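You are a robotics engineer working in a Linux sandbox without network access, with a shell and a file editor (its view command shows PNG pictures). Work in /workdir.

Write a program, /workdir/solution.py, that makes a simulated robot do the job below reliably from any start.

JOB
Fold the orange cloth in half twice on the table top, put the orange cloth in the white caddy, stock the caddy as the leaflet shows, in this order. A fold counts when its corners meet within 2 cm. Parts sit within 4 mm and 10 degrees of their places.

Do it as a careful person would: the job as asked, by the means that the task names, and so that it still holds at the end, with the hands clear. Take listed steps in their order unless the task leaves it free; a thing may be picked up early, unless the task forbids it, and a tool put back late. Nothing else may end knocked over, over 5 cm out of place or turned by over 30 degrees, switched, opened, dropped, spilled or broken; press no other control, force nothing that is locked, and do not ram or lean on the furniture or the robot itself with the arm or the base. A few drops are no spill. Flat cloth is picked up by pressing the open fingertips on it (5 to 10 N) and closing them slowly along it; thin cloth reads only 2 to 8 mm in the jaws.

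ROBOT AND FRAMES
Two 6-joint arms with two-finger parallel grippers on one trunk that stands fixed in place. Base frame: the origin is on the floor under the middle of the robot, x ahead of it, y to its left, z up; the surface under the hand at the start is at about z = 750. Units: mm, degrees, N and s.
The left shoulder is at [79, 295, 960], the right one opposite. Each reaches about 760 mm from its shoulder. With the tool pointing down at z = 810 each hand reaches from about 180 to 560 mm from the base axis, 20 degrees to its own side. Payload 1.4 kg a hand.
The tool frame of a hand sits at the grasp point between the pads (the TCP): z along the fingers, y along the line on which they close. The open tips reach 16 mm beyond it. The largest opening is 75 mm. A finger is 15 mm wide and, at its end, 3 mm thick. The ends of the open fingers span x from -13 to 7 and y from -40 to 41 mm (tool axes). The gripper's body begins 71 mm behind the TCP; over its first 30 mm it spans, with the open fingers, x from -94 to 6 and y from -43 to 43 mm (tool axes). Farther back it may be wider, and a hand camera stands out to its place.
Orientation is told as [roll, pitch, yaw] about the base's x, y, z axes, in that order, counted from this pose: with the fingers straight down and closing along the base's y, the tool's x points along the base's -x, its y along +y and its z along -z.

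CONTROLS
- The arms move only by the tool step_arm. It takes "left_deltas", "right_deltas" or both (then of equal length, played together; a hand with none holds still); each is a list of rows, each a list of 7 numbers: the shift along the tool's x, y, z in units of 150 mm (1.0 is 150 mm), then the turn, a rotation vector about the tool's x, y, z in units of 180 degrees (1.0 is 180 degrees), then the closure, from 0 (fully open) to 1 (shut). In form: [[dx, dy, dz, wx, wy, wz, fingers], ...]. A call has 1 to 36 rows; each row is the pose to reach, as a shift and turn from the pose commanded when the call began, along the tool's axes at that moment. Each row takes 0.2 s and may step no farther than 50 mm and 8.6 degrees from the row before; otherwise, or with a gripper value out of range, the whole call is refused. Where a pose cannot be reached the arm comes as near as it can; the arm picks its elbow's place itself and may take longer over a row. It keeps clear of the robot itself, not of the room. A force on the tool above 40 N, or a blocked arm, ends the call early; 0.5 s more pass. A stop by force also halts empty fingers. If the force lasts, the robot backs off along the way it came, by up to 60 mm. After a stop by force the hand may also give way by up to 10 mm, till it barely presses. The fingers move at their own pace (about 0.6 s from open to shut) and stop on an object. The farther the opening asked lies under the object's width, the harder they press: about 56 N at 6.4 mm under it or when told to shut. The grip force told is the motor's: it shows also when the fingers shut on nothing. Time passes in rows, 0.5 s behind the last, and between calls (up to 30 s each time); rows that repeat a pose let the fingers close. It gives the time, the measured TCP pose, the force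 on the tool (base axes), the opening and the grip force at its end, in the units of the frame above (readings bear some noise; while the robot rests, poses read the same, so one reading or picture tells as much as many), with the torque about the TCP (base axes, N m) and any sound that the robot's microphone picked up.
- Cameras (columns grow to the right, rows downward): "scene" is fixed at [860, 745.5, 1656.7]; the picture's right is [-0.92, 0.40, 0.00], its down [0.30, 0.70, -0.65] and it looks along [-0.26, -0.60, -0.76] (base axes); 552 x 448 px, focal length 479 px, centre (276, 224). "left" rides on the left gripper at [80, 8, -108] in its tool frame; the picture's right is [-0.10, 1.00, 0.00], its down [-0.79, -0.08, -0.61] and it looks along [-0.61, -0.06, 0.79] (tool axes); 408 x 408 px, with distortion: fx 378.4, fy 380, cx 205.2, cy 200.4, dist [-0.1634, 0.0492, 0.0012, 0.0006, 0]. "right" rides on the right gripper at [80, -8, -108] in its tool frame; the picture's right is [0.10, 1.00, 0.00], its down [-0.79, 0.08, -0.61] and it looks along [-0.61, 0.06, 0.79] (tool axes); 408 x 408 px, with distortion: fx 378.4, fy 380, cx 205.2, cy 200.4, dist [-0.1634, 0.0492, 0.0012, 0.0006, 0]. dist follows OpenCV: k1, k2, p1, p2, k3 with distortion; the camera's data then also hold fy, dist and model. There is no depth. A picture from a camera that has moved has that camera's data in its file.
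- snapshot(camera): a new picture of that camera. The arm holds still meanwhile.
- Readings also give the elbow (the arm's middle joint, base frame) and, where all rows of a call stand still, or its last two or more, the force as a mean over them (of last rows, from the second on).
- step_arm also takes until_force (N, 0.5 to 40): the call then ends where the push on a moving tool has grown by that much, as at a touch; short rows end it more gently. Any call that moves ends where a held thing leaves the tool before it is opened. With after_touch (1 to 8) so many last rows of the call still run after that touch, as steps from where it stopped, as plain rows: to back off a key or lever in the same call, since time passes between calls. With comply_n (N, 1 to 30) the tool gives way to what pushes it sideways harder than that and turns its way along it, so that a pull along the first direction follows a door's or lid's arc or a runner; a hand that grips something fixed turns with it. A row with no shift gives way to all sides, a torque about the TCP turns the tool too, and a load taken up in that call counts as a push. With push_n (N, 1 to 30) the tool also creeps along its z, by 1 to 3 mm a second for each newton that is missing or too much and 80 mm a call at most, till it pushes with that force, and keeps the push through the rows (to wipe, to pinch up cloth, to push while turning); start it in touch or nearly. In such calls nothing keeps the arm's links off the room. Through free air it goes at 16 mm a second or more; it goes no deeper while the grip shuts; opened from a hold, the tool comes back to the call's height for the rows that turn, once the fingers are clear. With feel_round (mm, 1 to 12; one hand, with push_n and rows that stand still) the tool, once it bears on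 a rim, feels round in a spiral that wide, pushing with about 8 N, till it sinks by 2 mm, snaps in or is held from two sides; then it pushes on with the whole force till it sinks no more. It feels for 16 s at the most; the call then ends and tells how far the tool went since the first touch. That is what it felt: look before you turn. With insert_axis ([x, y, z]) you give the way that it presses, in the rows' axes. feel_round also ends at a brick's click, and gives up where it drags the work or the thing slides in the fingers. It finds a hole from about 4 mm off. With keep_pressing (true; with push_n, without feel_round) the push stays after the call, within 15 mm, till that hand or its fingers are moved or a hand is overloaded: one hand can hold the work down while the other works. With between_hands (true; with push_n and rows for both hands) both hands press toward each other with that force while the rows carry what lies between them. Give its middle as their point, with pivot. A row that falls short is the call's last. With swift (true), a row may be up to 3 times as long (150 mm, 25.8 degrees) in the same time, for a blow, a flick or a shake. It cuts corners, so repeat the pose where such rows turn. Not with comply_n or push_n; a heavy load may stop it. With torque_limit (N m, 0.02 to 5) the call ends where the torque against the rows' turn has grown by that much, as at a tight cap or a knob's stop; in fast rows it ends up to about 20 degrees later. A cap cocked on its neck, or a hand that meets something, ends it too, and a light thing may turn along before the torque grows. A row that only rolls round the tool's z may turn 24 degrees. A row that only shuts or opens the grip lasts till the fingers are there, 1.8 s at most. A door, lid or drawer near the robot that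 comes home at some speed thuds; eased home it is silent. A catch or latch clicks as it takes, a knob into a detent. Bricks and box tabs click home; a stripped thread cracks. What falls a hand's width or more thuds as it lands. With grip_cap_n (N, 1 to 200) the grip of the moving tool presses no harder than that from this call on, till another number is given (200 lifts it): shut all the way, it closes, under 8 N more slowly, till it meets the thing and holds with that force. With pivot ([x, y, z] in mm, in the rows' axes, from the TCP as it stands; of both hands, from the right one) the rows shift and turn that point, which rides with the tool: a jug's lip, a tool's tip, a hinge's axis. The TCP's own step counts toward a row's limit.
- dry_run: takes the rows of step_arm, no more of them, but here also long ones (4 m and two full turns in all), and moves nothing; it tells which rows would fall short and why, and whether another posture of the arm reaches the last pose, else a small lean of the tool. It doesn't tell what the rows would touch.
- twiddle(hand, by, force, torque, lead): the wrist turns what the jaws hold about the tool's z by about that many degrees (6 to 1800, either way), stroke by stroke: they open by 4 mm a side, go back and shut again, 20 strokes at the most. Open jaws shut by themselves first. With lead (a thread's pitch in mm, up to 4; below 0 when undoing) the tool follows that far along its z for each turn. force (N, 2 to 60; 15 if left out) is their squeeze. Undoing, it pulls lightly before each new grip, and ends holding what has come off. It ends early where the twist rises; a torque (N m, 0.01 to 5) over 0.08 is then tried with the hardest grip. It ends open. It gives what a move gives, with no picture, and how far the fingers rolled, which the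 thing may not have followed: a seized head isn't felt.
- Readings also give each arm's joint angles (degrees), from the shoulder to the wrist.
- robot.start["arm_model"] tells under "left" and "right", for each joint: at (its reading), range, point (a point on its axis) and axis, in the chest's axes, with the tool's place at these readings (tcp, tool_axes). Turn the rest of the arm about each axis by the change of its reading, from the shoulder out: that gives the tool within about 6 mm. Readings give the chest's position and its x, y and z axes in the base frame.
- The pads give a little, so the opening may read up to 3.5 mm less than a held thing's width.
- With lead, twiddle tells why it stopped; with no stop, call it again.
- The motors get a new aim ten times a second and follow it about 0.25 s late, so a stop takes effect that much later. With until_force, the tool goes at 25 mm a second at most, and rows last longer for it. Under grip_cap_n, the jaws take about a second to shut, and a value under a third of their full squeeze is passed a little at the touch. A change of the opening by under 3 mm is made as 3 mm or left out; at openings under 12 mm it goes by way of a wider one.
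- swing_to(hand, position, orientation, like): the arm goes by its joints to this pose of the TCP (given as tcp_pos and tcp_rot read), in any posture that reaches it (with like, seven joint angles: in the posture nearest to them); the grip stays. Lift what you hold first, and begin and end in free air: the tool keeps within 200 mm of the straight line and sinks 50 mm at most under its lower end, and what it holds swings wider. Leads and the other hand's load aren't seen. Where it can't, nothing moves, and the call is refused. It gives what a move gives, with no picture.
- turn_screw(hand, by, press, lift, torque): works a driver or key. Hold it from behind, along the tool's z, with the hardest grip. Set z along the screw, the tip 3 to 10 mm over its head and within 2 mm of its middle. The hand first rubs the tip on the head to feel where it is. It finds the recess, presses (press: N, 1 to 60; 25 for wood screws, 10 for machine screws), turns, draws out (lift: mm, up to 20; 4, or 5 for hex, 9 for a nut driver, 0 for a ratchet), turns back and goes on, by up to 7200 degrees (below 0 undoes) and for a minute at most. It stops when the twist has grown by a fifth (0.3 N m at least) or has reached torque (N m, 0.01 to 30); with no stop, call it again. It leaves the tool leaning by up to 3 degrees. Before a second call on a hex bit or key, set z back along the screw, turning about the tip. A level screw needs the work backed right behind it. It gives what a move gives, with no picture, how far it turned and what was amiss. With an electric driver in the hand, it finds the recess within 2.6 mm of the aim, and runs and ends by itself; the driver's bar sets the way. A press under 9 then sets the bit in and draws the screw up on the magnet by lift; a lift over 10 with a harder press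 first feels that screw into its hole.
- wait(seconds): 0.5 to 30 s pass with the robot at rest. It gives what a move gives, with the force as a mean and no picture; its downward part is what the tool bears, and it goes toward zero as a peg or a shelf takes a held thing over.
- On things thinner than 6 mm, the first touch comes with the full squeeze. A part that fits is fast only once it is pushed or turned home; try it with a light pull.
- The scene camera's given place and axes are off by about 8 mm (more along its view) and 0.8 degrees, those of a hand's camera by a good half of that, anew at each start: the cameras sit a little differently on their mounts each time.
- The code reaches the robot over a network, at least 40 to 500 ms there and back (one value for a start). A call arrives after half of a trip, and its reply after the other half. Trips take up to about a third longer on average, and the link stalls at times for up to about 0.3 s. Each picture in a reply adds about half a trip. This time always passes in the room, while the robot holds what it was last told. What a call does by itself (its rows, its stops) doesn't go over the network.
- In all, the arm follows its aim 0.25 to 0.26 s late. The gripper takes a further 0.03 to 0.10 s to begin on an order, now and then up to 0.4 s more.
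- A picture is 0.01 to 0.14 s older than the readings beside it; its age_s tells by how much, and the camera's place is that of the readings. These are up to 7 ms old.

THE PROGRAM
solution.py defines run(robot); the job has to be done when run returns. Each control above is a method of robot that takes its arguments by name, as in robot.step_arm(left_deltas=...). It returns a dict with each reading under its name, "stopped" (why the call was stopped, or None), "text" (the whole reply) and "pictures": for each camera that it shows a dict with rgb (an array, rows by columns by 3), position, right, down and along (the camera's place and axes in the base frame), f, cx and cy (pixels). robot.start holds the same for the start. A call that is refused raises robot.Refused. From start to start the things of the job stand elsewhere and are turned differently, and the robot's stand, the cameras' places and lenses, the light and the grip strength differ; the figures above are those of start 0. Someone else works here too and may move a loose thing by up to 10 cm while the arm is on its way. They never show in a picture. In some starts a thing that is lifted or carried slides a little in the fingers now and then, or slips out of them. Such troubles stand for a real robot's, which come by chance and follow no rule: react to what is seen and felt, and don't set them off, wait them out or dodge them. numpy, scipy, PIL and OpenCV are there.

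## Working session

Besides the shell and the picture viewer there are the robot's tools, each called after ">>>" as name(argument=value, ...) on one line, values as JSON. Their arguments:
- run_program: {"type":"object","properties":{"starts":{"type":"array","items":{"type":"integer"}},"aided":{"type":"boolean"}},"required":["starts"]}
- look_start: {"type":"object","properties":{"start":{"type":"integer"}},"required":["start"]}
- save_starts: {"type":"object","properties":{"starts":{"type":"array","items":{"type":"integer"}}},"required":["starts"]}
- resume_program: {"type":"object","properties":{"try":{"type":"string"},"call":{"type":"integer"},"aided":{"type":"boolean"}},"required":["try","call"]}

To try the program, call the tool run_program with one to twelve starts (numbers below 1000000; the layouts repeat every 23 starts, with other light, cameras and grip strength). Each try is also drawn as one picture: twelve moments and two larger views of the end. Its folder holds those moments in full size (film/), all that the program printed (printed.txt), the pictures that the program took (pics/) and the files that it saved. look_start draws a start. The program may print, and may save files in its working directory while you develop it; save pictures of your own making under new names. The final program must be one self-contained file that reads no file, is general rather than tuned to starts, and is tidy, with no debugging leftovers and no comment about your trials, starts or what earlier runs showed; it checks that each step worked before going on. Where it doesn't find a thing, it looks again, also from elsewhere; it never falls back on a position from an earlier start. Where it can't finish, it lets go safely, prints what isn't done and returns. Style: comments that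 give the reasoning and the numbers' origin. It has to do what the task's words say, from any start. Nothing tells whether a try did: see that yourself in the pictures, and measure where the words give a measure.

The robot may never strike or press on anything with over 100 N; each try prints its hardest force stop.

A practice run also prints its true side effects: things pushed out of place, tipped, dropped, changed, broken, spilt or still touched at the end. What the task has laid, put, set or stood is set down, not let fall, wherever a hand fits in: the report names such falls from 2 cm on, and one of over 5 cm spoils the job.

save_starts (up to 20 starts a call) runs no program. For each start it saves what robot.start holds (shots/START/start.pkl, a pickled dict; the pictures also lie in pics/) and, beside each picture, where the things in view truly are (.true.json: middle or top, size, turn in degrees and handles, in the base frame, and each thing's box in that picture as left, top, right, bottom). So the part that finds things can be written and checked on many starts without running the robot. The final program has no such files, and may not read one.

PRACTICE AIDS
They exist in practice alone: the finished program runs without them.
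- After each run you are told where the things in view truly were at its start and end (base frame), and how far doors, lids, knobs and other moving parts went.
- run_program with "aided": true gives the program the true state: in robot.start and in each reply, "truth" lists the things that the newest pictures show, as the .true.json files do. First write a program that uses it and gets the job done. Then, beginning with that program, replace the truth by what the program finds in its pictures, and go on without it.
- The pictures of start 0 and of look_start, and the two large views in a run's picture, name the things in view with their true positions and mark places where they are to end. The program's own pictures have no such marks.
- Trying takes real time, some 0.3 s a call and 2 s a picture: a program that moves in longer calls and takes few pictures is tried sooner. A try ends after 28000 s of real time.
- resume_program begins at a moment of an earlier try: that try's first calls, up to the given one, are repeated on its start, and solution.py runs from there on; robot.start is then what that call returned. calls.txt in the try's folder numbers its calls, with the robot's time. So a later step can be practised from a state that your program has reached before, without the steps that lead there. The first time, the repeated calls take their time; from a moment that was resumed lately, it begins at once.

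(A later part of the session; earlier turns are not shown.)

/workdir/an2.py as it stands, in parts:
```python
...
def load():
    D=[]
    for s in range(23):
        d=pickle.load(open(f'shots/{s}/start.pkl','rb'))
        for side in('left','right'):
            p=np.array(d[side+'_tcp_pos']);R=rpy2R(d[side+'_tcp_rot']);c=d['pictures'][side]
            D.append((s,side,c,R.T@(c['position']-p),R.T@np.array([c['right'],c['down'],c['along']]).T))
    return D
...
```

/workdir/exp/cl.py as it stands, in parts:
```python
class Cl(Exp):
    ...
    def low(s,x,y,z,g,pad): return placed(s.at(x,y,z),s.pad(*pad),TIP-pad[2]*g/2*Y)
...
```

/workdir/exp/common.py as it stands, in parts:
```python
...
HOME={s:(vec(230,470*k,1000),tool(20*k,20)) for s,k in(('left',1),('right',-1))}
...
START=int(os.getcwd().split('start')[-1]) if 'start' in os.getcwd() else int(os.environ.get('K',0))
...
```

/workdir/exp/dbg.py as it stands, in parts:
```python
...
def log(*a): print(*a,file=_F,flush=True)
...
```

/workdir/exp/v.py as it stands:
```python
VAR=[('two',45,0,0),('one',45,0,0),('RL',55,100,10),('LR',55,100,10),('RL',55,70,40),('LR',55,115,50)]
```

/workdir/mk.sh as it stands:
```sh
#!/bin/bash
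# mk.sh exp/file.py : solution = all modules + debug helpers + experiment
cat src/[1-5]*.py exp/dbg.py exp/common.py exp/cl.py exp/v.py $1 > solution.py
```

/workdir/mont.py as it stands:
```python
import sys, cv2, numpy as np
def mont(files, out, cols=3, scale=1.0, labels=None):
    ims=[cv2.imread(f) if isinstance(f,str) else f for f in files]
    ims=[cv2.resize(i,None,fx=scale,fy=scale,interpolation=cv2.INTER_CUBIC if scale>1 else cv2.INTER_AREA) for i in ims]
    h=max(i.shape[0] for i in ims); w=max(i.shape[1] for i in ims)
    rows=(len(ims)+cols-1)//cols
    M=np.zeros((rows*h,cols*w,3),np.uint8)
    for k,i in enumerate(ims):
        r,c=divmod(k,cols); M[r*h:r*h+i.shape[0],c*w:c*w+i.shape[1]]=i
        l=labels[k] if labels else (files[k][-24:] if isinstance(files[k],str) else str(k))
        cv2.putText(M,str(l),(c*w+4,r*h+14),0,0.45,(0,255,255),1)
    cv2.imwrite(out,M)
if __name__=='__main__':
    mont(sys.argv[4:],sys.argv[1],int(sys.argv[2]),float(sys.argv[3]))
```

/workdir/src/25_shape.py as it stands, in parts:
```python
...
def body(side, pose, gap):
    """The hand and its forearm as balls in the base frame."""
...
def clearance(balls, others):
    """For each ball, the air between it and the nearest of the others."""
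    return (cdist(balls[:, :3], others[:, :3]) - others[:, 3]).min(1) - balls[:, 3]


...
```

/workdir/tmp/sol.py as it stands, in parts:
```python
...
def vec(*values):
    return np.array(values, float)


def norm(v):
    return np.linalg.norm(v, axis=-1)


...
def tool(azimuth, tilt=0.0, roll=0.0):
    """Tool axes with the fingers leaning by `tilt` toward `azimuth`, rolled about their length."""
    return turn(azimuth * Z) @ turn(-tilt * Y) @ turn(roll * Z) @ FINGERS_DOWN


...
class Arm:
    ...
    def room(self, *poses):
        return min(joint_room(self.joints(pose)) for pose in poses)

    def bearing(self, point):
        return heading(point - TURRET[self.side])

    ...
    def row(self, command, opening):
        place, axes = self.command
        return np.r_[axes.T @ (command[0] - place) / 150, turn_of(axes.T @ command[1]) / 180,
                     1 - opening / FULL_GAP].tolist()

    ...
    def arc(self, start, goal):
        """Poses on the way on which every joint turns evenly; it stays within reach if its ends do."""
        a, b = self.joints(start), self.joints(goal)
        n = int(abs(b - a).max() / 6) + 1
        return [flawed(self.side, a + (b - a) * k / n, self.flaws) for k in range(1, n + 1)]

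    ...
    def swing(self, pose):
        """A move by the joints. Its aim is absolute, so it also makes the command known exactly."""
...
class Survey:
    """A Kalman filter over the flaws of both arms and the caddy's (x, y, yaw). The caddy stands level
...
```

>>> run_program(starts=[8,3,17,19,9,21], aided=true)

```text
start 8: the program ran to its end; ended at 79 s after 47 calls; force stops 0; side effects: none; picture: runs/018_start8/film.png
truly, at the start (base frame, mm): orange cloth middle [515.0, 10.0, 754.0], its own corners [[518.0, 184.0, 754.0], [340.0, 11.0, 753.0], [523.0, -154.0, 753.0], [674.0, -1.0, 753.0]], 97% lying open; table top top [885.0, -34.0, 750.0], turned -45.0 degrees; white caddy top [723.0, 210.0, 754.0], turned -135.0 degrees; sealed blue spray middle [287.0, -175.0, 814.0], turned -39.0 degrees; small refill bottle middle [338.0, -135.0, 800.0], turned -66.0 degrees; small water bottle middle [273.0, -100.0, 800.0], turned 128.0 degrees; orange funnel middle [458.0, -160.0, 781.0], turned -48.0 degrees; neck brush middle [340.0, -220.0, 812.0], turned -39.0 degrees; kit board middle [313.0, -150.0, 769.0], turned -129.0 degrees; wiping cloth middle [429.0, -343.0, 760.0], its own corners [[440.0, -290.0, 753.0], [548.0, -319.0, 753.0], [481.0, -387.0, 760.0], [297.0, -335.0, 767.0]], 65% lying open; sponge middle [580.0, -169.0, 766.0]; small funnel middle [665.0, -78.0, 784.0], turned -45.0 degrees; label middle [635.0, -333.0, 751.0], turned -45.0 degrees
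truly, at the end (base frame, mm): orange cloth middle [474.0, 56.0, 753.0], its own corners [[471.0, 229.0, 743.0], [300.0, 48.0, 750.0], [489.0, -110.0, 753.0], [638.0, 55.0, 753.0]], 99% lying open; table top top [885.0, -34.0, 750.0], turned -45.0 degrees; white caddy top [723.0, 210.0, 754.0], turned -135.0 degrees; sealed blue spray middle [287.0, -175.0, 814.0], turned -39.0 degrees; small refill bottle middle [338.0, -135.0, 800.0], turned -66.0 degrees; small water bottle middle [273.0, -100.0, 800.0], turned 128.0 degrees; orange funnel middle [458.0, -160.0, 781.0], turned -48.0 degrees; neck brush middle [340.0, -220.0, 812.0], turned -39.0 degrees; kit board middle [313.0, -150.0, 769.0], turned -129.0 degrees; sponge middle [580.0, -169.0, 766.0]; wiping cloth middle [429.0, -343.0, 760.0], its own corners [[440.0, -290.0, 753.0], [548.0, -319.0, 753.0], [481.0, -387.0, 760.0], [297.0, -335.0, 767.0]], 65% lying open; small funnel middle [665.0, -78.0, 784.0], turned -45.0 degrees; dust cap middle [740.0, -172.0, 862.0], turned -5.0 degrees; black spray button middle [740.0, -172.0, 863.0], slid to -0.0 (shut 0.0, open 6.0); sprayer middle [740.0, -172.0, 806.0], turned -5.0 degrees; spray bottle middle [740.0, -172.0, 798.0], turned -5.0 degrees
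truly, parts that move: bottle carton lid turns from 0 (shut) to 150 (open) degrees: -0 at the start, -0 to -0 on the way, -0 at the end; black spray button slides from 0 (shut) to 6 (open) mm: -0 at the start, -0 to -0 on the way, -0 at the end; white spray button slides from 0 (shut) to 6 (open) mm: -0 at the start, -0 to -0 on the way, -0 at the end
d 1 s 0.0 stop

start 3: the program ran to its end; ended at 133 s after 89 calls; force stops 0; side effects: none; picture: runs/018_start3/film.png
truly, at the start (base frame, mm): orange cloth middle [499.0, -54.0, 754.0], its own corners [[489.0, 120.0, 754.0], [325.0, -67.0, 753.0], [520.0, -217.0, 753.0], [659.0, -52.0, 753.0]], 98% lying open; white caddy top [723.0, 139.0, 754.0], turned -135.0 degrees; sealed blue spray middle [354.0, -176.0, 814.0], turned -60.0 degrees; small refill bottle middle [260.0, -170.0, 800.0], turned -151.0 degrees; small water bottle middle [335.0, -119.0, 800.0], turned 18.0 degrees; orange funnel middle [386.0, -241.0, 787.0], turned -60.0 degrees; neck brush middle [329.0, -274.0, 812.0], turned -60.0 degrees; kit board middle [330.0, -199.0, 769.0], turned -150.0 degrees; wiping cloth middle [429.0, -414.0, 760.0], its own corners [[439.0, -360.0, 753.0], [548.0, -390.0, 753.0], [480.0, -458.0, 760.0], [297.0, -405.0, 767.0]], 65% lying open; sponge middle [580.0, -240.0, 766.0]; small funnel middle [665.0, -148.0, 784.0], turned -45.0 degrees; sprayer middle [740.0, -243.0, 806.0], turned -5.0 degrees
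truly, at the end (base frame, mm): orange cloth middle [456.0, -28.0, 753.0], its own corners [[463.0, 146.0, 745.0], [285.0, -24.0, 742.0], [448.0, -196.0, 753.0], [624.0, -34.0, 753.0]], 99% lying open; white caddy top [723.0, 139.0, 754.0], turned -135.0 degrees; sealed blue spray middle [354.0, -176.0, 814.0], turned -60.0 degrees; small refill bottle middle [260.0, -170.0, 800.0], turned -151.0 degrees; small water bottle middle [335.0, -119.0, 800.0], turned 18.0 degrees; orange funnel middle [386.0, -241.0, 787.0], turned -60.0 degrees; kit board middle [330.0, -199.0, 769.0], turned -150.0 degrees; sponge middle [580.0, -240.0, 766.0]; wiping cloth middle [429.0, -414.0, 760.0], its own corners [[439.0, -360.0, 753.0], [548.0, -390.0, 753.0], [480.0, -458.0, 760.0], [297.0, -405.0, 767.0]], 65% lying open; small funnel middle [665.0, -148.0, 784.0], turned -45.0 degrees; dust cap middle [740.0, -243.0, 862.0], turned -5.0 degrees; black spray button middle [740.0, -243.0, 863.0], slid to -0.0 (shut 0.0, open 6.0); sprayer middle [740.0, -243.0, 806.0], turned -5.0 degrees; label middle [635.0, -404.0, 751.0], turned -45.0 degrees; spray bottle middle [740.0, -243.0, 798.0], turned -5.0 degrees; label middle [659.0, -380.0, 751.0], turned -45.0 degrees
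truly, parts that move: bottle carton lid turns from 0 (shut) to 150 (open) degrees: -0 at the start, -0 to -0 on the way, -0 at the end; black spray button slides from 0 (shut) to 6 (open) mm: -0 at the start, -0 to -0 on the way, -0 at the end
d 4 s 0.0 stop

start 17: the program ran to its end; ended at 115 s after 57 calls; force stops 0; side effects: none; picture: runs/018_start17/film.png
truly, at the start (base frame, mm): orange cloth middle [498.0, -82.0, 754.0], its own corners [[375.0, 41.0, 754.0], [376.0, -207.0, 753.0], [621.0, -190.0, 753.0], [616.0, 25.0, 753.0]], 97% lying open; white caddy top [513.0, 210.0, 754.0], turned -90.0 degrees; sealed blue spray middle [402.0, -267.0, 814.0], turned -135.0 degrees; small refill bottle middle [467.0, -237.0, 800.0], turned 64.0 degrees; small water bottle middle [417.0, -352.0, 800.0], turned -4.0 degrees; orange funnel middle [531.0, -246.0, 787.0], turned 12.0 degrees; neck brush middle [545.0, -311.0, 812.0], turned 12.0 degrees; kit board middle [474.0, -287.0, 769.0], turned -78.0 degrees; white caddy middle [541.0, 210.0, 768.0], turned -90.0 degrees; sponge middle [680.0, -160.0, 766.0]
truly, at the end (base frame, mm): orange cloth middle [448.0, -82.0, 753.0], its own corners [[325.0, 40.0, 746.0], [326.0, -209.0, 749.0], [571.0, -193.0, 753.0], [567.0, 35.0, 753.0]], 100% lying open; table top top [800.0, 152.0, 750.0], turned 0.0 degrees; white caddy top [513.0, 210.0, 754.0], turned -90.0 degrees; sealed blue spray middle [402.0, -267.0, 814.0], turned -135.0 degrees; small refill bottle middle [467.0, -237.0, 800.0], turned 64.0 degrees; small water bottle middle [417.0, -352.0, 800.0], turned -4.0 degrees; orange funnel middle [531.0, -246.0, 787.0], turned 12.0 degrees; neck brush middle [545.0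, -311.0, 812.0], turned 12.0 degrees; kit board middle [474.0, -287.0, 769.0], turned -78.0 degrees; sponge middle [680.0, -160.0, 766.0]; white caddy middle [541.0, 210.0, 768.0], turned -90.0 degrees; small funnel middle [675.0, -35.0, 784.0], turned 0.0 degrees
truly, parts that move: black spray button slides from 0 (shut) to 6 (open) mm: -0 at the start, -0 to -0 on the way, -0 at the end; white spray button slides from 0 (shut) to 6 (open) mm: -0 at the start, -0 to -0 on the way, -0 at the end
d 2 s 0.0 stop

start 19: the program ran to its end; ended at 81 s after 57 calls; force stops 0; side effects: none; picture: runs/018_start19/film.png
truly, at the start (base frame, mm): orange cloth middle [499.0, -45.0, 754.0], its own corners [[507.0, 129.0, 754.0], [324.0, -39.0, 753.0], [502.0, -210.0, 753.0], [658.0, -61.0, 753.0]], 98% lying open; table top top [885.0, -105.0, 750.0], turned -45.0 degrees; white caddy top [723.0, 139.0, 754.0], turned -135.0 degrees; sealed blue spray middle [342.0, -245.0, 814.0], turned 96.0 degrees; small refill bottle middle [280.0, -201.0, 800.0], turned -169.0 degrees; small water bottle middle [304.0, -123.0, 800.0], turned 76.0 degrees; orange funnel middle [376.0, -161.0, 787.0], turned -3.0 degrees; neck brush middle [375.0, -286.0, 812.0], turned -42.0 degrees; kit board middle [353.0, -214.0, 769.0], turned -132.0 degrees; wiping cloth middle [429.0, -414.0, 760.0], its own corners [[439.0, -360.0, 753.0], [548.0, -390.0, 753.0], [480.0, -458.0, 760.0], [297.0, -405.0, 767.0]], 65% lying open; sponge middle [580.0, -240.0, 766.0]; small funnel middle [665.0, -148.0, 784.0], turned -45.0 degrees; black spray button middle [740.0, -243.0, 863.0], slid to -0.0 (shut 0.0, open 6.0); label middle [635.0, -404.0, 751.0], turned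 -45.0 degrees; sprayer middle [740.0, -243.0, 806.0], turned -5.0 degrees; label middle [659.0, -380.0, 751.0], turned -45.0 degrees
truly, at the end (base frame, mm): orange cloth middle [474.0, -11.0, 752.0], its own corners [[475.0, 161.0, 741.0], [298.0, -15.0, 746.0], [480.0, -179.0, 753.0], [643.0, -6.0, 753.0]], 100% lying open; table top top [885.0, -105.0, 750.0], turned -45.0 degrees; white caddy top [723.0, 139.0, 754.0], turned -135.0 degrees; sealed blue spray middle [342.0, -245.0, 814.0], turned 96.0 degrees; small refill bottle middle [280.0, -201.0, 800.0], turned -169.0 degrees; small water bottle middle [304.0, -123.0, 800.0], turned 76.0 degrees; orange funnel middle [376.0, -161.0, 787.0], turned -3.0 degrees; neck brush middle [375.0, -286.0, 812.0], turned -42.0 degrees; kit board middle [353.0, -214.0, 769.0], turned -132.0 degrees; sponge middle [580.0, -240.0, 766.0]; wiping cloth middle [429.0, -414.0, 760.0], its own corners [[439.0, -360.0, 753.0], [548.0, -390.0, 753.0], [480.0, -458.0, 760.0], [297.0, -405.0, 767.0]], 65% lying open; small funnel middle [665.0, -148.0, 784.0], turned -45.0 degrees; dust cap middle [740.0, -243.0, 862.0], turned -5.0 degrees; black spray button middle [740.0, -243.0, 863.0], slid to -0.0 (shut 0.0, open 6.0); sprayer middle [740.0, -243.0, 806.0], turned -5.0 degrees; spray bottle middle [740.0, -243.0, 798.0], turned -5.0 degrees
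truly, parts that move: black spray button slides from 0 (shut) to 6 (open) mm: -0 at the start, -0 to -0 on the way, -0 at the end; bottle carton lid turns from 0 (shut) to 150 (open) degrees: -0 at the start, -0 to -0 on the way, -0 at the end; white spray button slides from 0 (shut) to 6 (open) mm: -0 at the start, -0 to -0 on the way, -0 at the end
d 2 s 0.0 stop

start 9: the program ran to its end; ended at 137 s after 90 calls; force stops 0; side effects: none; picture: runs/018_start9/film.png
truly, at the start (base frame, mm): orange cloth middle [517.0, 28.0, 754.0], its own corners [[529.0, 202.0, 754.0], [343.0, 37.0, 753.0], [517.0, -136.0, 753.0], [676.0, 10.0, 753.0]], 98% lying open; table top top [885.0, -34.0, 750.0], turned -45.0 degrees; white caddy top [723.0, 210.0, 754.0], turned -135.0 degrees; sealed blue spray middle [203.0, -200.0, 765.0], turned -42.0 degrees; small refill bottle middle [307.0, -188.0, 800.0], turned -32.0 degrees; small water bottle middle [320.0, -59.0, 800.0], turned -45.0 degrees; orange funnel middle [456.0, -165.0, 781.0], turned 49.0 degrees; neck brush middle [353.0, -209.0, 812.0], turned -45.0 degrees; kit board middle [334.0, -136.0, 769.0], turned -135.0 degrees; wiping cloth middle [429.0, -343.0, 760.0], its own corners [[439.0, -290.0, 753.0], [548.0, -319.0, 753.0], [480.0, -387.0, 760.0], [297.0, -335.0, 767.0]], 65% lying open; sponge middle [580.0, -170.0, 766.0]; small funnel middle [665.0, -78.0, 784.0], turned -45.0 degrees
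truly, at the end (base frame, mm): orange cloth middle [484.0, 75.0, 752.0], its own corners [[483.0, 242.0, 735.0], [309.0, 68.0, 745.0], [493.0, -93.0, 753.0], [652.0, 83.0, 753.0]], 99% lying open; white caddy top [723.0, 210.0, 754.0], turned -135.0 degrees; sealed blue spray middle [203.0, -200.0, 765.0], turned -42.0 degrees; small water bottle middle [320.0, -59.0, 800.0], turned -45.0 degrees; orange funnel middle [456.0, -165.0, 781.0], turned 49.0 degrees; kit board middle [334.0, -136.0, 769.0], turned -135.0 degrees; sponge middle [580.0, -170.0, 766.0]; small funnel middle [665.0, -78.0, 784.0], turned -45.0 degrees; wiping cloth middle [429.0, -343.0, 760.0], its own corners [[439.0, -290.0, 753.0], [548.0, -319.0, 753.0], [480.0, -387.0, 760.0], [297.0, -335.0, 767.0]], 65% lying open; dust cap middle [740.0, -172.0, 862.0], turned -5.0 degrees; black spray button middle [740.0, -172.0, 863.0], slid to -0.0 (shut 0.0, open 6.0); sprayer middle [740.0, -172.0, 806.0], turned -5.0 degrees; spray bottle middle [740.0, -172.0, 798.0], turned -5.0 degrees; label middle [659.0, -309.0, 751.0], turned -45.0 degrees; label middle [635.0, -333.0, 751.0], turned -45.0 degrees; dust cap middle [774.0, -247.0, 862.0], turned -115.0 degrees
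truly, parts that move: bottle carton lid turns from 0 (shut) to 150 (open) degrees: -0 at the start, -0 to -0 on the way, -0 at the end; black spray button slides from 0 (shut) to 6 (open) mm: -0 at the start, -0 to -0 on the way, -0 at the end; white spray button slides from 0 (shut) to 6 (open) mm: -0 at the start, -0 to -0 on the way, -0 at the end
d 4 s 0.0 stop

start 21: the program ran to its end; ended at 115 s after 67 calls; force stops 0; side effects: none; picture: runs/018_start21/film.png
truly, at the start (base frame, mm): orange cloth middle [438.0, 331.0, 754.0], its own corners [[331.0, 468.0, 754.0], [302.0, 222.0, 753.0], [547.0, 208.0, 753.0], [569.0, 423.0, 753.0]], 98% lying open; table top top [750.0, 552.0, 750.0], turned 0.0 degrees; white caddy top [463.0, 610.0, 754.0], turned -90.0 degrees; sealed blue spray middle [409.0, 36.0, 814.0], turned -172.0 degrees; small refill bottle middle [349.0, -34.0, 768.0], turned -6.0 degrees; small water bottle middle [334.0, 119.0, 800.0], turned 136.0 degrees; orange funnel middle [409.0, 130.0, 787.0], turned -18.0 degrees; neck brush middle [480.0, 51.0, 812.0], turned -1.0 degrees; kit board middle [415.0, 90.0, 769.0], turned -91.0 degrees
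truly, at the end (base frame, mm): orange cloth middle [394.0, 345.0, 753.0], its own corners [[272.0, 466.0, 742.0], [273.0, 217.0, 748.0], [517.0, 230.0, 753.0], [508.0, 469.0, 753.0]], 100% lying open; table top top [750.0, 552.0, 750.0], turned 0.0 degrees; white caddy top [463.0, 610.0, 754.0], turned -90.0 degrees; sealed blue spray middle [409.0, 36.0, 814.0], turned -172.0 degrees; small refill bottle middle [349.0, -34.0, 768.0], turned -6.0 degrees; small water bottle middle [334.0, 119.0, 800.0], turned 136.0 degrees; orange funnel middle [409.0, 130.0, 787.0], turned -18.0 degrees; neck brush middle [480.0, 51.0, 812.0], turned -1.0 degrees; kit board middle [415.0, 90.0, 769.0], turned -91.0 degrees; sponge middle [630.0, 240.0, 766.0]; wiping cloth middle [646.0, 11.0, 760.0], its own corners [[616.0, 56.0, 753.0], [713.0, 111.0, 753.0], [713.0, 16.0, 760.0], [547.0, -77.0, 767.0]], 65% lying open; small funnel middle [625.0, 365.0, 784.0], turned 0.0 degrees; label middle [784.0, 163.0, 751.0], turned 0.0 degrees; dust cap middle [745.0, 352.0, 862.0], turned 40.0 degrees; black spray button middle [745.0, 352.0, 863.0], slid to -0.0 (shut 0.0, open 6.0); label middle [784.0, 197.0, 751.0], turned 0.0 degrees
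truly, parts that move: black spray button slides from 0 (shut) to 6 (open) mm: -0 at the start, -0 to -0 on the way, -0 at the end
d 3 s 0.0 stop
```

```bash
cd /workdir; tail -22 runs/018_start8/log.txt | cut -c1-260; cat show.py; python3 -c "
import pickle
L=pickle.load(open('runs/018_start8/log.pkl','rb')); print([(i,l[0]) for i,l in enumerate(L)])"; tail -16 runs/018_start17/log.txt | cut -c1-260
```

```text
go l [451.2  84.4 876.1] e [ 1.2  0.2 -0.7] [0.2 0.1 0.4] F [-3.7  1.5 -1.1] gap 0.0 t 49.4  
go l [451.2  84.4 780.1] e [-1.1 -2.  -0. ] [ 0.   0.1 -0.5] F [ 1.  -0.6  0.5] gap 0.0 t 51.5  
go l [446.6  87.  760.3] e [ 2.9 -3.5  9.8] [-0.9 -0.9  0.4] F [-0.1 -0.3  4.8] gap 0.0 t 53.5  
go l [401.3 129.2 762.3] e [ 13.2 -10.1   8.6] [-2.3 -3.  -0.5] F [ 2.2 -3.1  3. ] gap 0.0 t 56.5  
dragged [ 2.  -0.5  4. ] [  0.7 -12.6   0. ] [ 1.2 -2.5  2.5]
go l [393.8 135.8 762.6] e [ 7.7 -6.   8.4] [-1.4 -1.7 -0.5] F [ 1.4 -2.   1.7] gap 0.0 t 58.5  
dragged [ 2.  -0.5  4. ] [-0.9  4.5  0. ] [ 0.4 -1.4  1.2]
go l [396.8 133.8 762.5] e [ 4.7 -3.9  7.6] [-1.1 -1.2  0.3] F [-1.8  0.8  4.7] gap 0.0 t 60.2  
dragged [ 2.  -0.5  4. ] [-0.8  4.7  0. ] [-2.8  1.4  4.2]
go l [401.6 129.7 856.1] e [-0.9  0.4 -0.4] [ 0.4  0.2 -0.3] F [-0.3  0.1 -1.6] gap 0.0 t 62.6  
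go l [344.7 149.4 986.8] e [-0.  -1.1  1.5] [-0.1 -0.5  0.3] F [-0.4  0.9 -2.2] gap 74.9 t 64.6  
STATE dragged 3 [[165, -22, -7], [414, -15, 0], [392, 231, 3], [170, 219, 3]] 773.0 [241, 246, 249, 222, 340, 338]
need [-5.3  4.9]
[(np.float64(0.0), (55, 10, -1)), (np.float64(0.0625), (50, -10, -1))]
scoop right 391.6574669941303 (50, -10, -1)
go r [262.5 102.6 860.9] e [ 139.6 -203.4   70.9] [  6.9  17.5 -25.3] F [-2.6 -1.9 -0.7] gap 65.9 t 70.3 out of reach right hand out of reach, approached as far as the arm can: row 13 (row 13: the arm would meet the other arm; short by 36.0 mm and 4.0 degrees)
go r [289.   78.9 755.6] e [ 113.7 -180.6  176.9] [ 12.5  15.1 -21.1] F [-1.2 -1.7 -0.7] gap 65.9 t 71.4 out of reach right hand out of reach, approached as far as the arm can: row 1 (row 1: the arm would meet the other arm; short by 19.0 mm and 1.0 degrees)
go r [312.4  55.7 755.6] e [  88.9 -154.7  176.4] [ 12.4  15.1 -20.9] F [-1.5 -2.  -0.3] gap 65.9 t 74.1 out of reach right hand out of reach, approached as far as the arm can: row 1 (row 1: the arm would meet the other arm; short by 14.0 mm and 1.0 degrees)
go r [308.8  59.3 761.2] e [  94.2 -160.8  171.4] [ 12.5  15.1 -21.1] F [-1.3 -1.9 -0.4] gap 43.9 t 75.2 out of reach right hand out of reach, approached as far as the arm can: row 1 (row 1: the arm would meet the other arm; short by 14.0 mm and 1.0 degrees)
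go r [307.3  60.7 763.8] e [  95.7 -162.2  168.8] [ 12.5  15.1 -21.1] F [-2.9 -2.4 -0.8] gap 22.0 t 76.2 out of reach right hand out of reach, approached as far as the arm can: row 1 (row 1: the arm would meet the other arm; short by 14.0 mm and 1.0 degrees)
go r [306.5  61.5 764.8] e [  96.7 -163.1  167.8] [ 12.5  15.  -21.1] F [-0.8 -2.1  0.2] gap 7.9 t 77.3 out of reach right hand out of reach, approached as far as the arm can: row 1 (row 1: the arm would meet the other arm; short by 13.0 mm and 1.0 degrees)
scooped 0.0 [443.4 179.7 168.8]
import pickle,sys
from mont import *
# show.py run cols scale i,j,k [run i,j,k ...]
cols,scale=int(sys.argv[1]),float(sys.argv[2]); ims=[];lb=[]
for run,idx in zip(sys.argv[3::2],sys.argv[4::2]):
    L=pickle.load(open(f'runs/{run}/log.pkl','rb'))
    for i in map(int,idx.split(',')):
        im=L[i][1]['pictures'][L[i][0]]['rgb'][:,:,::-1]
        ims.append(im[:330] if L[i][0]!='scene' else im[60:390,100:508]); lb.append(f'{run[4:]}:{i}{L[i][0][0]}')
mont(ims,'tmp/a.png',cols,scale,lb)
[(0, 'left'), (1, 'scene'), (2, 'left'), (3, 'scene'), (4, 'right'), (5, 'right')]
dragged [-1.9 -1.7  5.3] [-0.5 -5.3  0. ] [ 4.1 -0.2 10.2]
go l [ 341.6 -154.5  755.9] e [11.6 -8.  16.5] [-2.5 -2.1 -0. ] F [ 3.8 -2.   2.7] gap 0.0 t 88.5  
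dragged [-1.9 -1.7  5.3] [-1.3  0.7  0. ] [ 4.3 -2.1  2.3]
go l [ 353.6 -162.7  855.8] e [ 0.5 -1.1 -0.1] [-0.4 -0.  -0. ] F [-1.7  2.   0.1] gap 0.0 t 91.0  
go l [306.9   7.5 979. ] e [-1.3  1.2  1.2] [-0.1 -0.1 -0.1] F [ 1.4 -2.6  0.8] gap 74.7 t 93.7  
STATE dragged 5 [[170, -18, -4], [419, -17, -1], [403, 228, 3], [175, 224, 3]] 768.0 [242, 246, 249, 228, 339, 343]
need [-0.2  2.1]
[(np.float64(0.0), (55, 10, 1)), (np.float64(0.0625), (55, 0, -1))]
scoop right 397.0 (55, 0, -1)
go r [ 269.3 -184.8  859.2] e [-2.3 -3.2 -5.2] [-1.1  1.1  0.3] F [-1.6  0.6  0.8] gap 65.9 t 101.9  
go r [ 303.2 -184.5  756.2] e [-23.2  -8.4  48.9] [-2.   1.6  0.2] F [-0.7  1.8  1.1] gap 65.9 t 103.8 out of reach right hand out of reach, approached as far as the arm can: row 4 (row 4: the arm would meet the robot's body; short by 26.0 mm and 2.0 degrees)
go r [ 336.2 -184.2  756.2] e [-48.   -2.5  40.3] [-1.3  1.2  0.5] F [-1.4  0.   2. ] gap 65.9 t 107.5 out of reach right hand out of reach, approached as far as the arm can: row 2 (row 2: the arm would meet the robot's body; short by 10.0 mm and 0.0 degrees)
go r [ 331.9 -184.3  761.2] e [-42.3  -0.1  36.1] [-0.7  0.9  0.7] F [-1.3  0.9  1.3] gap 44.0 t 109.3 out of reach right hand out of reach, approached as far as the arm can: row 1 (row 1: the arm would meet the robot's body; short by 13.0 mm and 1.0 degrees)
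go r [ 330.6 -184.3  763.2] e [-40.2  -0.2  33.6] [-0.6  1.   0.7] F [-0.9 -0.2  2.4] gap 21.8 t 110.6 out of reach right hand out of reach, approached as far as the arm can: row 1 (row 1: the arm would meet the robot's body; short by 10.0 mm and 1.0 degrees)
go r [ 329.8 -184.3  763.9] e [-39.   -0.3  31.9] [-0.7  1.1  0.8] F [-1.8  0.4  1.6] gap 8.1 t 112.4 out of reach right hand out of reach, approached as far as the arm can: row 1 (row 1: the arm would meet the robot's body; short by 10.0 mm and 1.0 degrees)
scooped 0.0 [395.9 -38.   36. ]
```

View /workdir/runs/018_start17/film.png

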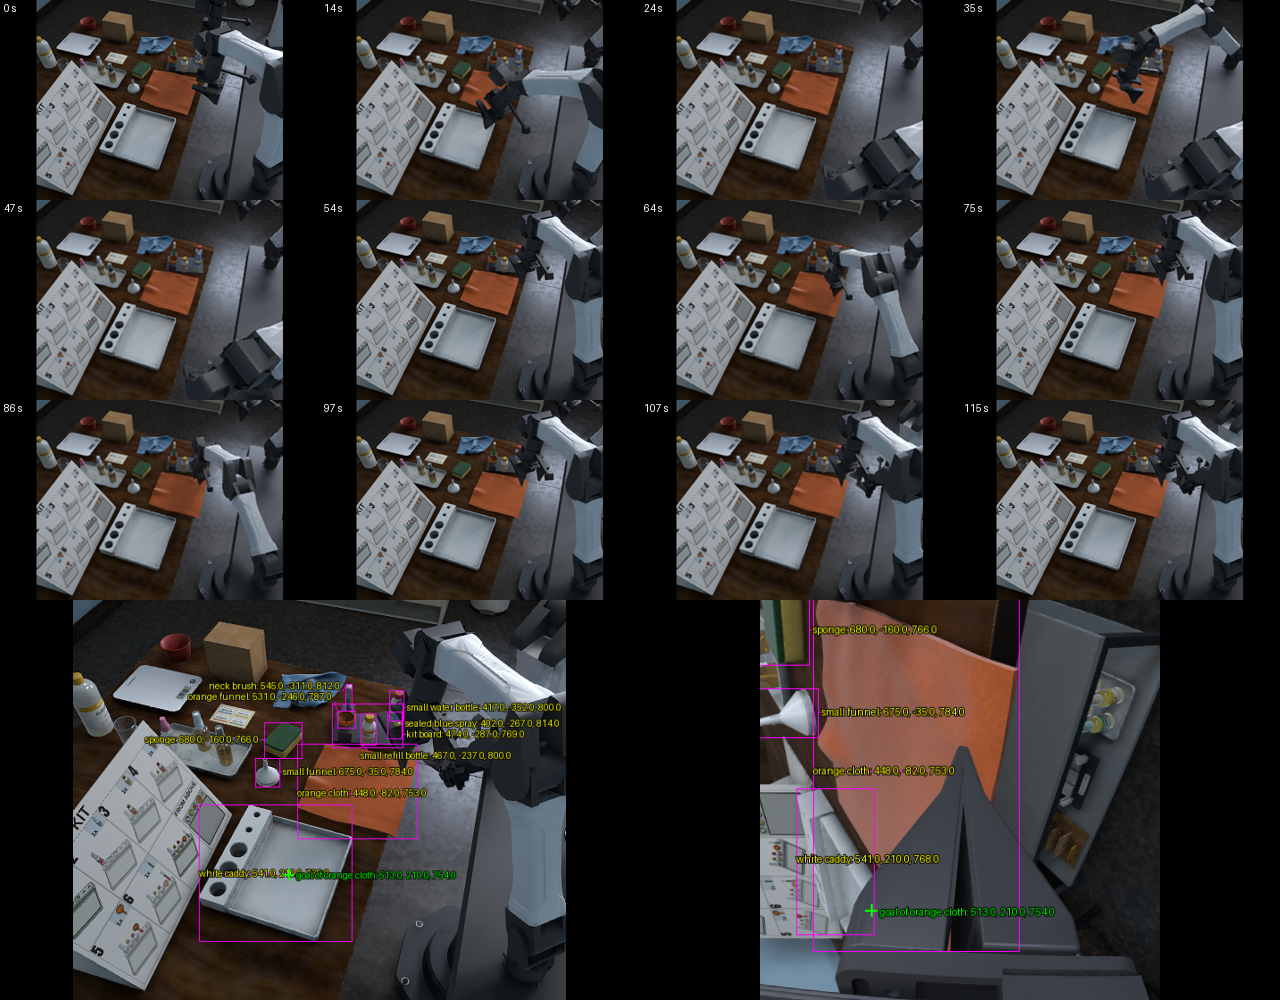

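```bash
cd /workdir; cat > exp/e13.py <<'EOF'
def run(robot):
    S=Survey(robot); A=S.arms; rng=np.random.default_rng(START); out=[]
    for k,a in A.items(): a.swing(HOME[k])
    def test(a,p,tag):
        path=a.arc(a.reading,p)[2::3]+[p]
        r=robot.dry_run(**{a.side+'_deltas':[a.row(x,60) for x in path]})
        out.append((tag,a.side,path,{k:b.reading for k,b in A.items()},r['text']))
    a=A['right'] if START%2 else A['left']; sg=1 if a.side=='left' else -1
    n=0
    while n<260:
        p=vec(rng.uniform(120,380),sg*rng.uniform(-150,500),rng.uniform(700,860)); R=tool(a.bearing(p)+rng.uniform(-70,70),rng.uniform(0,70),rng.choice([-90,0,90])+rng.uniform(-25,25))
        if a.room((p,R))<3: continue
        b=body(a.side,(p,R),60); low=b[b[:,2]-b[:,3]<960]
        if (low[:,0]-low[:,3]).min()>190: continue
        test(a,(p,R),'body'); n+=1
    o=A['left'] if START%2 else A['right']
    for rep in range(6):
        while True:
            p=vec(rng.uniform(300,500),rng.uniform(-100,100),rng.uniform(880,950)); R=tool(o.bearing(p)+rng.uniform(-60,60),rng.uniform(0,60),rng.choice([-90,0,90])+rng.uniform(-25,25))
            if o.room((p,R))>8: break
        o.swing((p,R)); n=0
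        while n<45:
            q=p+vec(rng.uniform(-200,200),sg*rng.uniform(60,320),rng.uniform(-60,60)); Q=tool(a.bearing(q)+rng.uniform(-60,60),rng.uniform(0,60),rng.choice([-90,0,90])+rng.uniform(-25,25))
            if a.room((q,Q))<3: continue
            if not -10<clearance(body(a.side,(q,Q),60),body(o.side,o.reading,75)).min()<90: continue
            test(a,(q,Q),'arm'); n+=1
    pickle.dump(out,open('dry.pkl','wb')); print(out[0][4][:300],[o[4] for o in out if 'body' in o[4]][:1])
EOF
./mk.sh exp/e13.py; python3 -c "import solution"; rm -f log.txt
```

```text
(no output)
```

>>> run_program(starts=[17,6], aided=true)

```text
start 17: the program ran to its end; ended at 307 s after 538 calls; force stops 0; side effects: none; picture: runs/019_start17/film.png
truly, at the start (base frame, mm): orange cloth middle [498.0, -82.0, 754.0], its own corners [[375.0, 41.0, 754.0], [376.0, -207.0, 753.0], [621.0, -190.0, 753.0], [616.0, 25.0, 753.0]], 97% lying open; white caddy top [513.0, 210.0, 754.0], turned -90.0 degrees; sealed blue spray middle [402.0, -267.0, 814.0], turned -135.0 degrees; small refill bottle middle [467.0, -237.0, 800.0], turned 64.0 degrees; small water bottle middle [417.0, -352.0, 800.0], turned -4.0 degrees; orange funnel middle [531.0, -246.0, 787.0], turned 12.0 degrees; neck brush middle [545.0, -311.0, 812.0], turned 12.0 degrees; kit board middle [474.0, -287.0, 769.0], turned -78.0 degrees; white caddy middle [541.0, 210.0, 768.0], turned -90.0 degrees; sponge middle [680.0, -160.0, 766.0]
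truly, at the end (base frame, mm): orange cloth middle [498.0, -82.0, 754.0], its own corners [[375.0, 41.0, 754.0], [376.0, -207.0, 753.0], [621.0, -190.0, 753.0], [616.0, 25.0, 753.0]], 97% lying open; white caddy top [513.0, 210.0, 754.0], turned -90.0 degrees; sealed blue spray middle [402.0, -267.0, 814.0], turned -135.0 degrees; small refill bottle middle [467.0, -237.0, 800.0], turned 64.0 degrees; small water bottle middle [417.0, -352.0, 800.0], turned -4.0 degrees; orange funnel middle [531.0, -246.0, 787.0], turned 12.0 degrees; neck brush middle [545.0, -311.0, 812.0], turned 12.0 degrees; kit board middle [474.0, -287.0, 769.0], turned -78.0 degrees; small funnel middle [675.0, -35.0, 784.0], turned 0.0 degrees; sponge middle [680.0, -160.0, 766.0]; white caddy middle [541.0, 210.0, 768.0], turned -90.0 degrees
truly, parts that move: black spray button slides from 0 (shut) to 6 (open) mm: -0 at the start, -0 to -0 on the way, -0 at the end; white spray button slides from 0 (shut) to 6 (open) mm: -0 at the start, -0 to -0 on the way, -0 at the end
every row is in reach ["right hand would fall short: row 6, 7 (row 6: the arm would meet the robot's body; short by 63.0 mm and 5.0 degrees; no clear posture reaches the last pose from here)"]

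start 6: the program ran to its end; ended at 126 s after 538 calls; force stops 0; side effects: none; picture: runs/019_start6/film.png
truly, at the start (base frame, mm): orange cloth middle [478.0, -71.0, 754.0], its own corners [[350.0, 47.0, 754.0], [361.0, -201.0, 753.0], [605.0, -175.0, 753.0], [592.0, 41.0, 753.0]], 98% lying open; white caddy top [513.0, 210.0, 754.0], turned -90.0 degrees; sealed blue spray middle [421.0, -174.0, 770.0], turned -22.0 degrees; small refill bottle middle [478.0, -268.0, 800.0], turned 135.0 degrees; small water bottle middle [395.0, -330.0, 800.0], turned -136.0 degrees; orange funnel middle [543.0, -312.0, 787.0], turned -12.0 degrees; neck brush middle [529.0, -376.0, 812.0], turned -12.0 degrees; kit board middle [474.0, -325.0, 769.0], turned -102.0 degrees; white caddy middle [541.0, 210.0, 768.0], turned -90.0 degrees
truly, at the end (base frame, mm): orange cloth middle [478.0, -71.0, 754.0], its own corners [[350.0, 47.0, 754.0], [361.0, -201.0, 753.0], [605.0, -175.0, 753.0], [592.0, 41.0, 753.0]], 98% lying open; white caddy top [513.0, 210.0, 754.0], turned -90.0 degrees; sealed blue spray middle [421.0, -174.0, 770.0], turned -22.0 degrees; small refill bottle middle [478.0, -268.0, 800.0], turned 135.0 degrees; small water bottle middle [395.0, -330.0, 800.0], turned -136.0 degrees; orange funnel middle [543.0, -312.0, 787.0], turned -12.0 degrees; neck brush middle [529.0, -376.0, 812.0], turned -12.0 degrees; small funnel middle [675.0, -35.0, 784.0], turned 0.0 degrees; sponge middle [680.0, -160.0, 766.0]; kit board middle [474.0, -325.0, 769.0], turned -102.0 degrees; white caddy middle [541.0, 210.0, 768.0], turned -90.0 degrees; dust cap middle [795.0, -48.0, 862.0], turned 40.0 degrees; black spray button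 middle [795.0, -48.0, 863.0], slid to -0.0 (shut 0.0, open 6.0); sprayer middle [795.0, -48.0, 806.0], turned 40.0 degrees; spray bottle middle [795.0, -48.0, 798.0], turned 40.0 degrees; dust cap middle [872.0, -77.0, 862.0], turned -70.0 degrees
truly, parts that move: black spray button slides from 0 (shut) to 6 (open) mm: -0 at the start, -0 to -0 on the way, -0 at the end; white spray button slides from 0 (shut) to 6 (open) mm: -0 at the start, -0 to -0 on the way, -0 at the end
left hand would fall short: row 8 (row 8: the arm would meet the robot's body; short by 28.0 mm and 3.0 degrees; no clear posture reaches the last pose from here; it does with the tool turned by [-10.0, 15.0, -24.0] degrees about the base axes) ["left hand would fall short: row 8 (row 8: the arm would meet the robot's body; short by 28.0 mm and 3.0 degrees; no clear posture reaches the last pose from here; it does with the tool turned by [-10.0, 15.0, -24.0] degrees about the base axes)"]
```

```bash
cd /workdir; cat src/[1-5]*.py > tmp/lib.py; cat > an10.py <<'EOF'
import sys,pickle,re; sys.path.insert(0,'tmp')
from lib import *
np.set_printoptions(suppress=True,precision=1,linewidth=200)
D=pickle.load(open('runs/019_start17/dry.pkl','rb'))+pickle.load(open('runs/019_start6/dry.pkl','rb'))
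S=[]
import collections
print(collections.Counter((d[0],re.sub(r'[-\d.]+','',d[4].split('(')[-1].split(';')[0])) for d in D))
for tag,side,path,rd,t in D:
    m=re.search(r'\(row (\d+): ([^;]*); short by ([\d.]+) mm',t)
    if m is None:
        if 'every row' in t: S.append((tag,side,path[-1],rd,0,''))
        continue
    k=int(m[1]); S.append((tag,side,path[k-1],rd,float(m[3]),m[2]))
    if k>1: S.append((tag,side,path[k-2],rd,0,''))
B=[(body(s[1],s[2],60),s[4],s[2],s[1]) for s in S if s[0]=='body' and (s[4]==0 or 'body' in s[5])]
y=np.array([b[1]>0 for b in B]); print(len(B),y.sum())
def dist(b,p):
    dx=b[:,0]-p[0]; dz=b[:,2]-p[1]; dy=abs(b[:,1])-p[2]; d=np.c_[dx,dy,dz]
    return (norm(np.maximum(d,0))+np.minimum(d.max(1),0)-b[:,3]).min()
best=[]
for x in range(60,260,10):
    for z in range(800,1000,10):
        for w in(300,400,600):
            d=np.array([dist(b[0],(x,z,w)) for b in B]); best.append((min(((d<t)!=y).sum() for t in(0,)),x,z,w))
print(sorted(best)[:8])
p=sorted(best)[0][1:]; d=np.array([dist(b[0],p) for b in B])
for b,dd in zip(B,d):
    if (dd<0)!=(b[1]>0) and abs(dd)>8:
        i=np.argmin([dist(x[None],p) for x in b[0]]); print(b[3][0],round(dd),b[1],b[2][0].round(),i,b[0][i].round())
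pickle.dump(S,open('tmp/S.pkl','wb'))
EOF
python3 an10.py | cut -c1-400 | head -50
```

```text
Counter({('arm', 'every row is in reach'): 495, ('body', "row : the arm would meet the robot's body"): 333, ('body', 'every row is in reach'): 185, ('arm', 'row : the arm would meet the other arm'): 31, ('arm', "row : the arm would meet the robot's body"): 14, ('body', ' is at the shoulder)'): 2})
853 333
[(np.int64(102), 170, 850, 400), (np.int64(103), 160, 850, 400), (np.int64(107), 170, 840, 400), (np.int64(109), 170, 840, 600), (np.int64(110), 160, 850, 600), (np.int64(111), 170, 850, 600), (np.int64(112), 160, 860, 400), (np.int64(115), 160, 840, 400)]
r 21 17.0 [ 241. -297.  846.] 38 [ 201. -236.  861.   12.]
r 10 47.0 [ 204. -301.  810.] 38 [ 192. -239.  849.   12.]
r 23 24.0 [ 206. -347.  863.] 9 [ 196. -377.  860.    4.]
r 15 4.0 [ 227. -469.  737.] 38 [ 185. -423.  776.   12.]
r 20 8.0 [ 199. -303.  883.] 2 [ 185. -276.  867.    3.]
r -9 0 [ 268. -222.  782.] 58 [ 185. -326.  804.   24.]
r -10 0 [ 277. -318.  794.] 58 [ 184. -393.  854.   24.]
r 18 27.0 [ 176. -447.  821.] 3 [ 157. -421.  807.    3.]
r 11 17.0 [ 190. -423.  833.] 28 [ 191. -361.  847.   10.]
r -18 0 [ 307. -104.  731.] 58 [176. -71. 729.  24.]
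r 57 53.0 [ 236. -288.  867.] 14 [ 224. -257.  880.    5.]
r 18 6.0 [ 205. -486.  780.] 39 [ 184. -427.  819.   12.]
r 12 4.0 [ 212. -345.  801.] 39 [ 193. -388.  858.   12.]
r 23 25.0 [ 205. -468.  722.] 39 [ 173. -435.  780.   12.]
r 21 31.0 [ 191. -314.  890.] 2 [ 180. -287.  872.    3.]
r -10 0 [ 226. -352.  790.] 58 [ 177. -250.  863.   24.]
r 19 19.0 [ 172. -427.  854.] 9 [ 140. -423.  850.    4.]
r 12 15.0 [ 141. -448.  803.] 58 [ 160. -345.  886.   24.]
r -14 0 [ 261. -300.  745.] 58 [ 180. -397.  791.   24.]
r 34 7.0 [ 156. -352.  905.] 3 [ 127. -355.  887.    3.]
r 13 39.0 [ 195. -369.  885.] 3 [ 175. -388.  865.    3.]
r -79 0 [192. -91. 709.] 58 [ 115. -189.  757.   24.]
r 48 25.0 [ 241. -336.  852.] 15 [ 221. -364.  865.    5.]
r 38 44.0 [ 178. -428.  872.] 8 [ 206. -412.  867.    4.]
l 19 5.0 [328. 483. 724.] 60 [173. 434. 898.  40.]
l 23 5.0 [260. 433. 829.] 34 [184. 421. 875.  12.]
l 22 5.0 [261. 430. 780.] 36 [202. 412. 827.  12.]
l -21 0 [214. 240. 722.] 39 [161. 227. 773.  12.]
l 16 17.0 [202. 269. 881.] 3 [184. 246. 864.   3.]
l 16 5.0 [177. 214. 892.] 3 [153. 208. 869.   3.]
l -9 0 [310.  91. 763.] 58 [185.  42. 759.  24.]
l 9 16.0 [226. 145. 859.] 17 [169. 143. 866.   7.]
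l 11 10.0 [205. 449. 815.] 29 [167. 420. 857.  10.]
l 60 14.0 [213. 293. 920.] 3 [203. 264. 904.   3.]
l 10 9.0 [239. 147. 833.] 17 [187. 154. 854.   7.]
l -22 0 [304. -94. 752.] 58 [172. -66. 749.  24.]
l 12 31.0 [169. 467. 762.] 56 [180. 412. 863.   8.]
l 47 36.0 [232. 353. 862.] 8 [219. 383. 864.   4.]
l -14 0 [234. 106. 777.] 58 [180. 220. 824.  24.]
l -21 0 [294. 165. 721.] 58 [173. 216. 746.  24.]
l 23 26.0 [123. 458. 814.] 29 [149. 430. 864.  10.]
l -12 0 [184. 451. 764.] 58 [125. 380. 862.  24.]
l 10 14.0 [272. -21. 844.] 33 [178.  11. 870.  12.]
l -8 0 [178. 312. 778.] 3 [165. 292. 753.   3.]
l 11 6.0 [267.   8. 838.] 31 [157. -18. 873.  12.]
```

```bash
cd /workdir; cat > an11.py <<'EOF'
import sys,pickle,re; sys.path.insert(0,'tmp')
from lib import *
from scipy.optimize import differential_evolution
np.set_printoptions(suppress=True,precision=1,linewidth=200)
S=pickle.load(open('tmp/S.pkl','rb'))
B=[(body(s[1],s[2],60),s[4],s[2],s[1]) for s in S if (s[4]==0 or 'body' in s[5])]
y=np.array([b[1]>0 for b in B]); b=np.array([x[0] for x in B]); print(len(B),y.sum(),b.shape)
b=b[:,:62]
cls=np.r_[[0]*40,[1]*9,[2]*5,[3]*4,4,[5]*3][:b.shape[1]]
def sdf(d): return norm(np.maximum(d,0))+np.minimum(d.max(-1),0)
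def parts(p):
    x0,z0,z1,w,r,c0,c1,r2,c2,tx,tw=p[:11]; add=np.r_[0,p[11:16]][cls]
    ay=abs(b[...,1]); rad=np.hypot(b[...,0]-60,ay-300); z=b[...,2]
    return np.stack([sdf(np.stack([b[...,0]-x0,ay-w,np.maximum(z-z1,z0-z)],-1)),sdf(np.stack([rad-r,np.maximum(z-c1,c0-z)],-1)),sdf(np.stack([rad-r2,np.maximum(z-c2,c0-z)],-1)),sdf(np.stack([b[...,0]-tx,ay-tw,z-z1],-1))],-1)-(b[...,3]+add)[...,None]
def f(p):
    d=parts(p).min((1,2)); return np.log1p(np.maximum(np.where(y,d,-d)+2,0)/3).sum()+1e-3*(p[11:]**2).sum()
r=differential_evolution(f,[(100,220),(650,860),(830,930),(300,500),(80,200),(750,900),(840,950),(40,120),(900,1050),(40,160),(40,300)]+[(-25,25)]*5,maxiter=70,popsize=6,seed=1,polish=False)
print(r.x,r.fun); d=parts(r.x).min((1,2)); print(((d<0)!=y).sum(),np.sort(d[y])[-12:],np.sort(d[~y])[:12], np.bincount(parts(r.x).min(1).argmin(1)[y]))
A=[s for s in S if s[0]=='arm' and(s[4]==0 or 'other' in s[5])]
o={'left':'right','right':'left'}
c=np.array([clearance(body(s[1],s[2],60),body(o[s[1]],s[3][o[s[1]]],75)).min() for s in A]); ya=np.array([s[4]>0 for s in A])
print(np.sort(c[ya]).round(),np.sort(c[~ya])[:30].round())
EOF
time python3 an11.py
```

```text
1407 347 (1407, 66, 4)
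[169.6 764.4 852.4 438.   92.5 898.9 848.2  68.3 998.4  76.9  74.   -6.4  -6.6  -0.  -10.6  -1.4] 59.44626883220976
43 [ 6.3  6.4  7.6  7.6  7.8  8.4  8.4  8.5  9.  10.  13.9 31.6] [-20.5 -13.  -11.8  -8.6  -7.7  -6.4  -5.6  -5.6  -4.8  -4.7  -3.8  -3.2] [320   0  27]
[-29. -20. -17. -17. -14. -10.  -9.  -9.  -7.  -6.  -6.   2.   2.   3.   5.   5.   7.   8.  11.  12.  15.  20.  21.  22.  27.  27.  29.  31.  35.  41.  54.] [-10. -10.  -9.  -9.  -9.  -9.  -8.  -7.  -7.  -7.  -6.  -6.  -5.  -5.  -5.  -5.  -4.  -4.  -4.  -4.  -3.  -3.  -3.  -2.  -2.  -1.  -1.  -1.  -0.  -0.]
real	3m54.994s
user	2m36.918s
sys	0m32.114s
```

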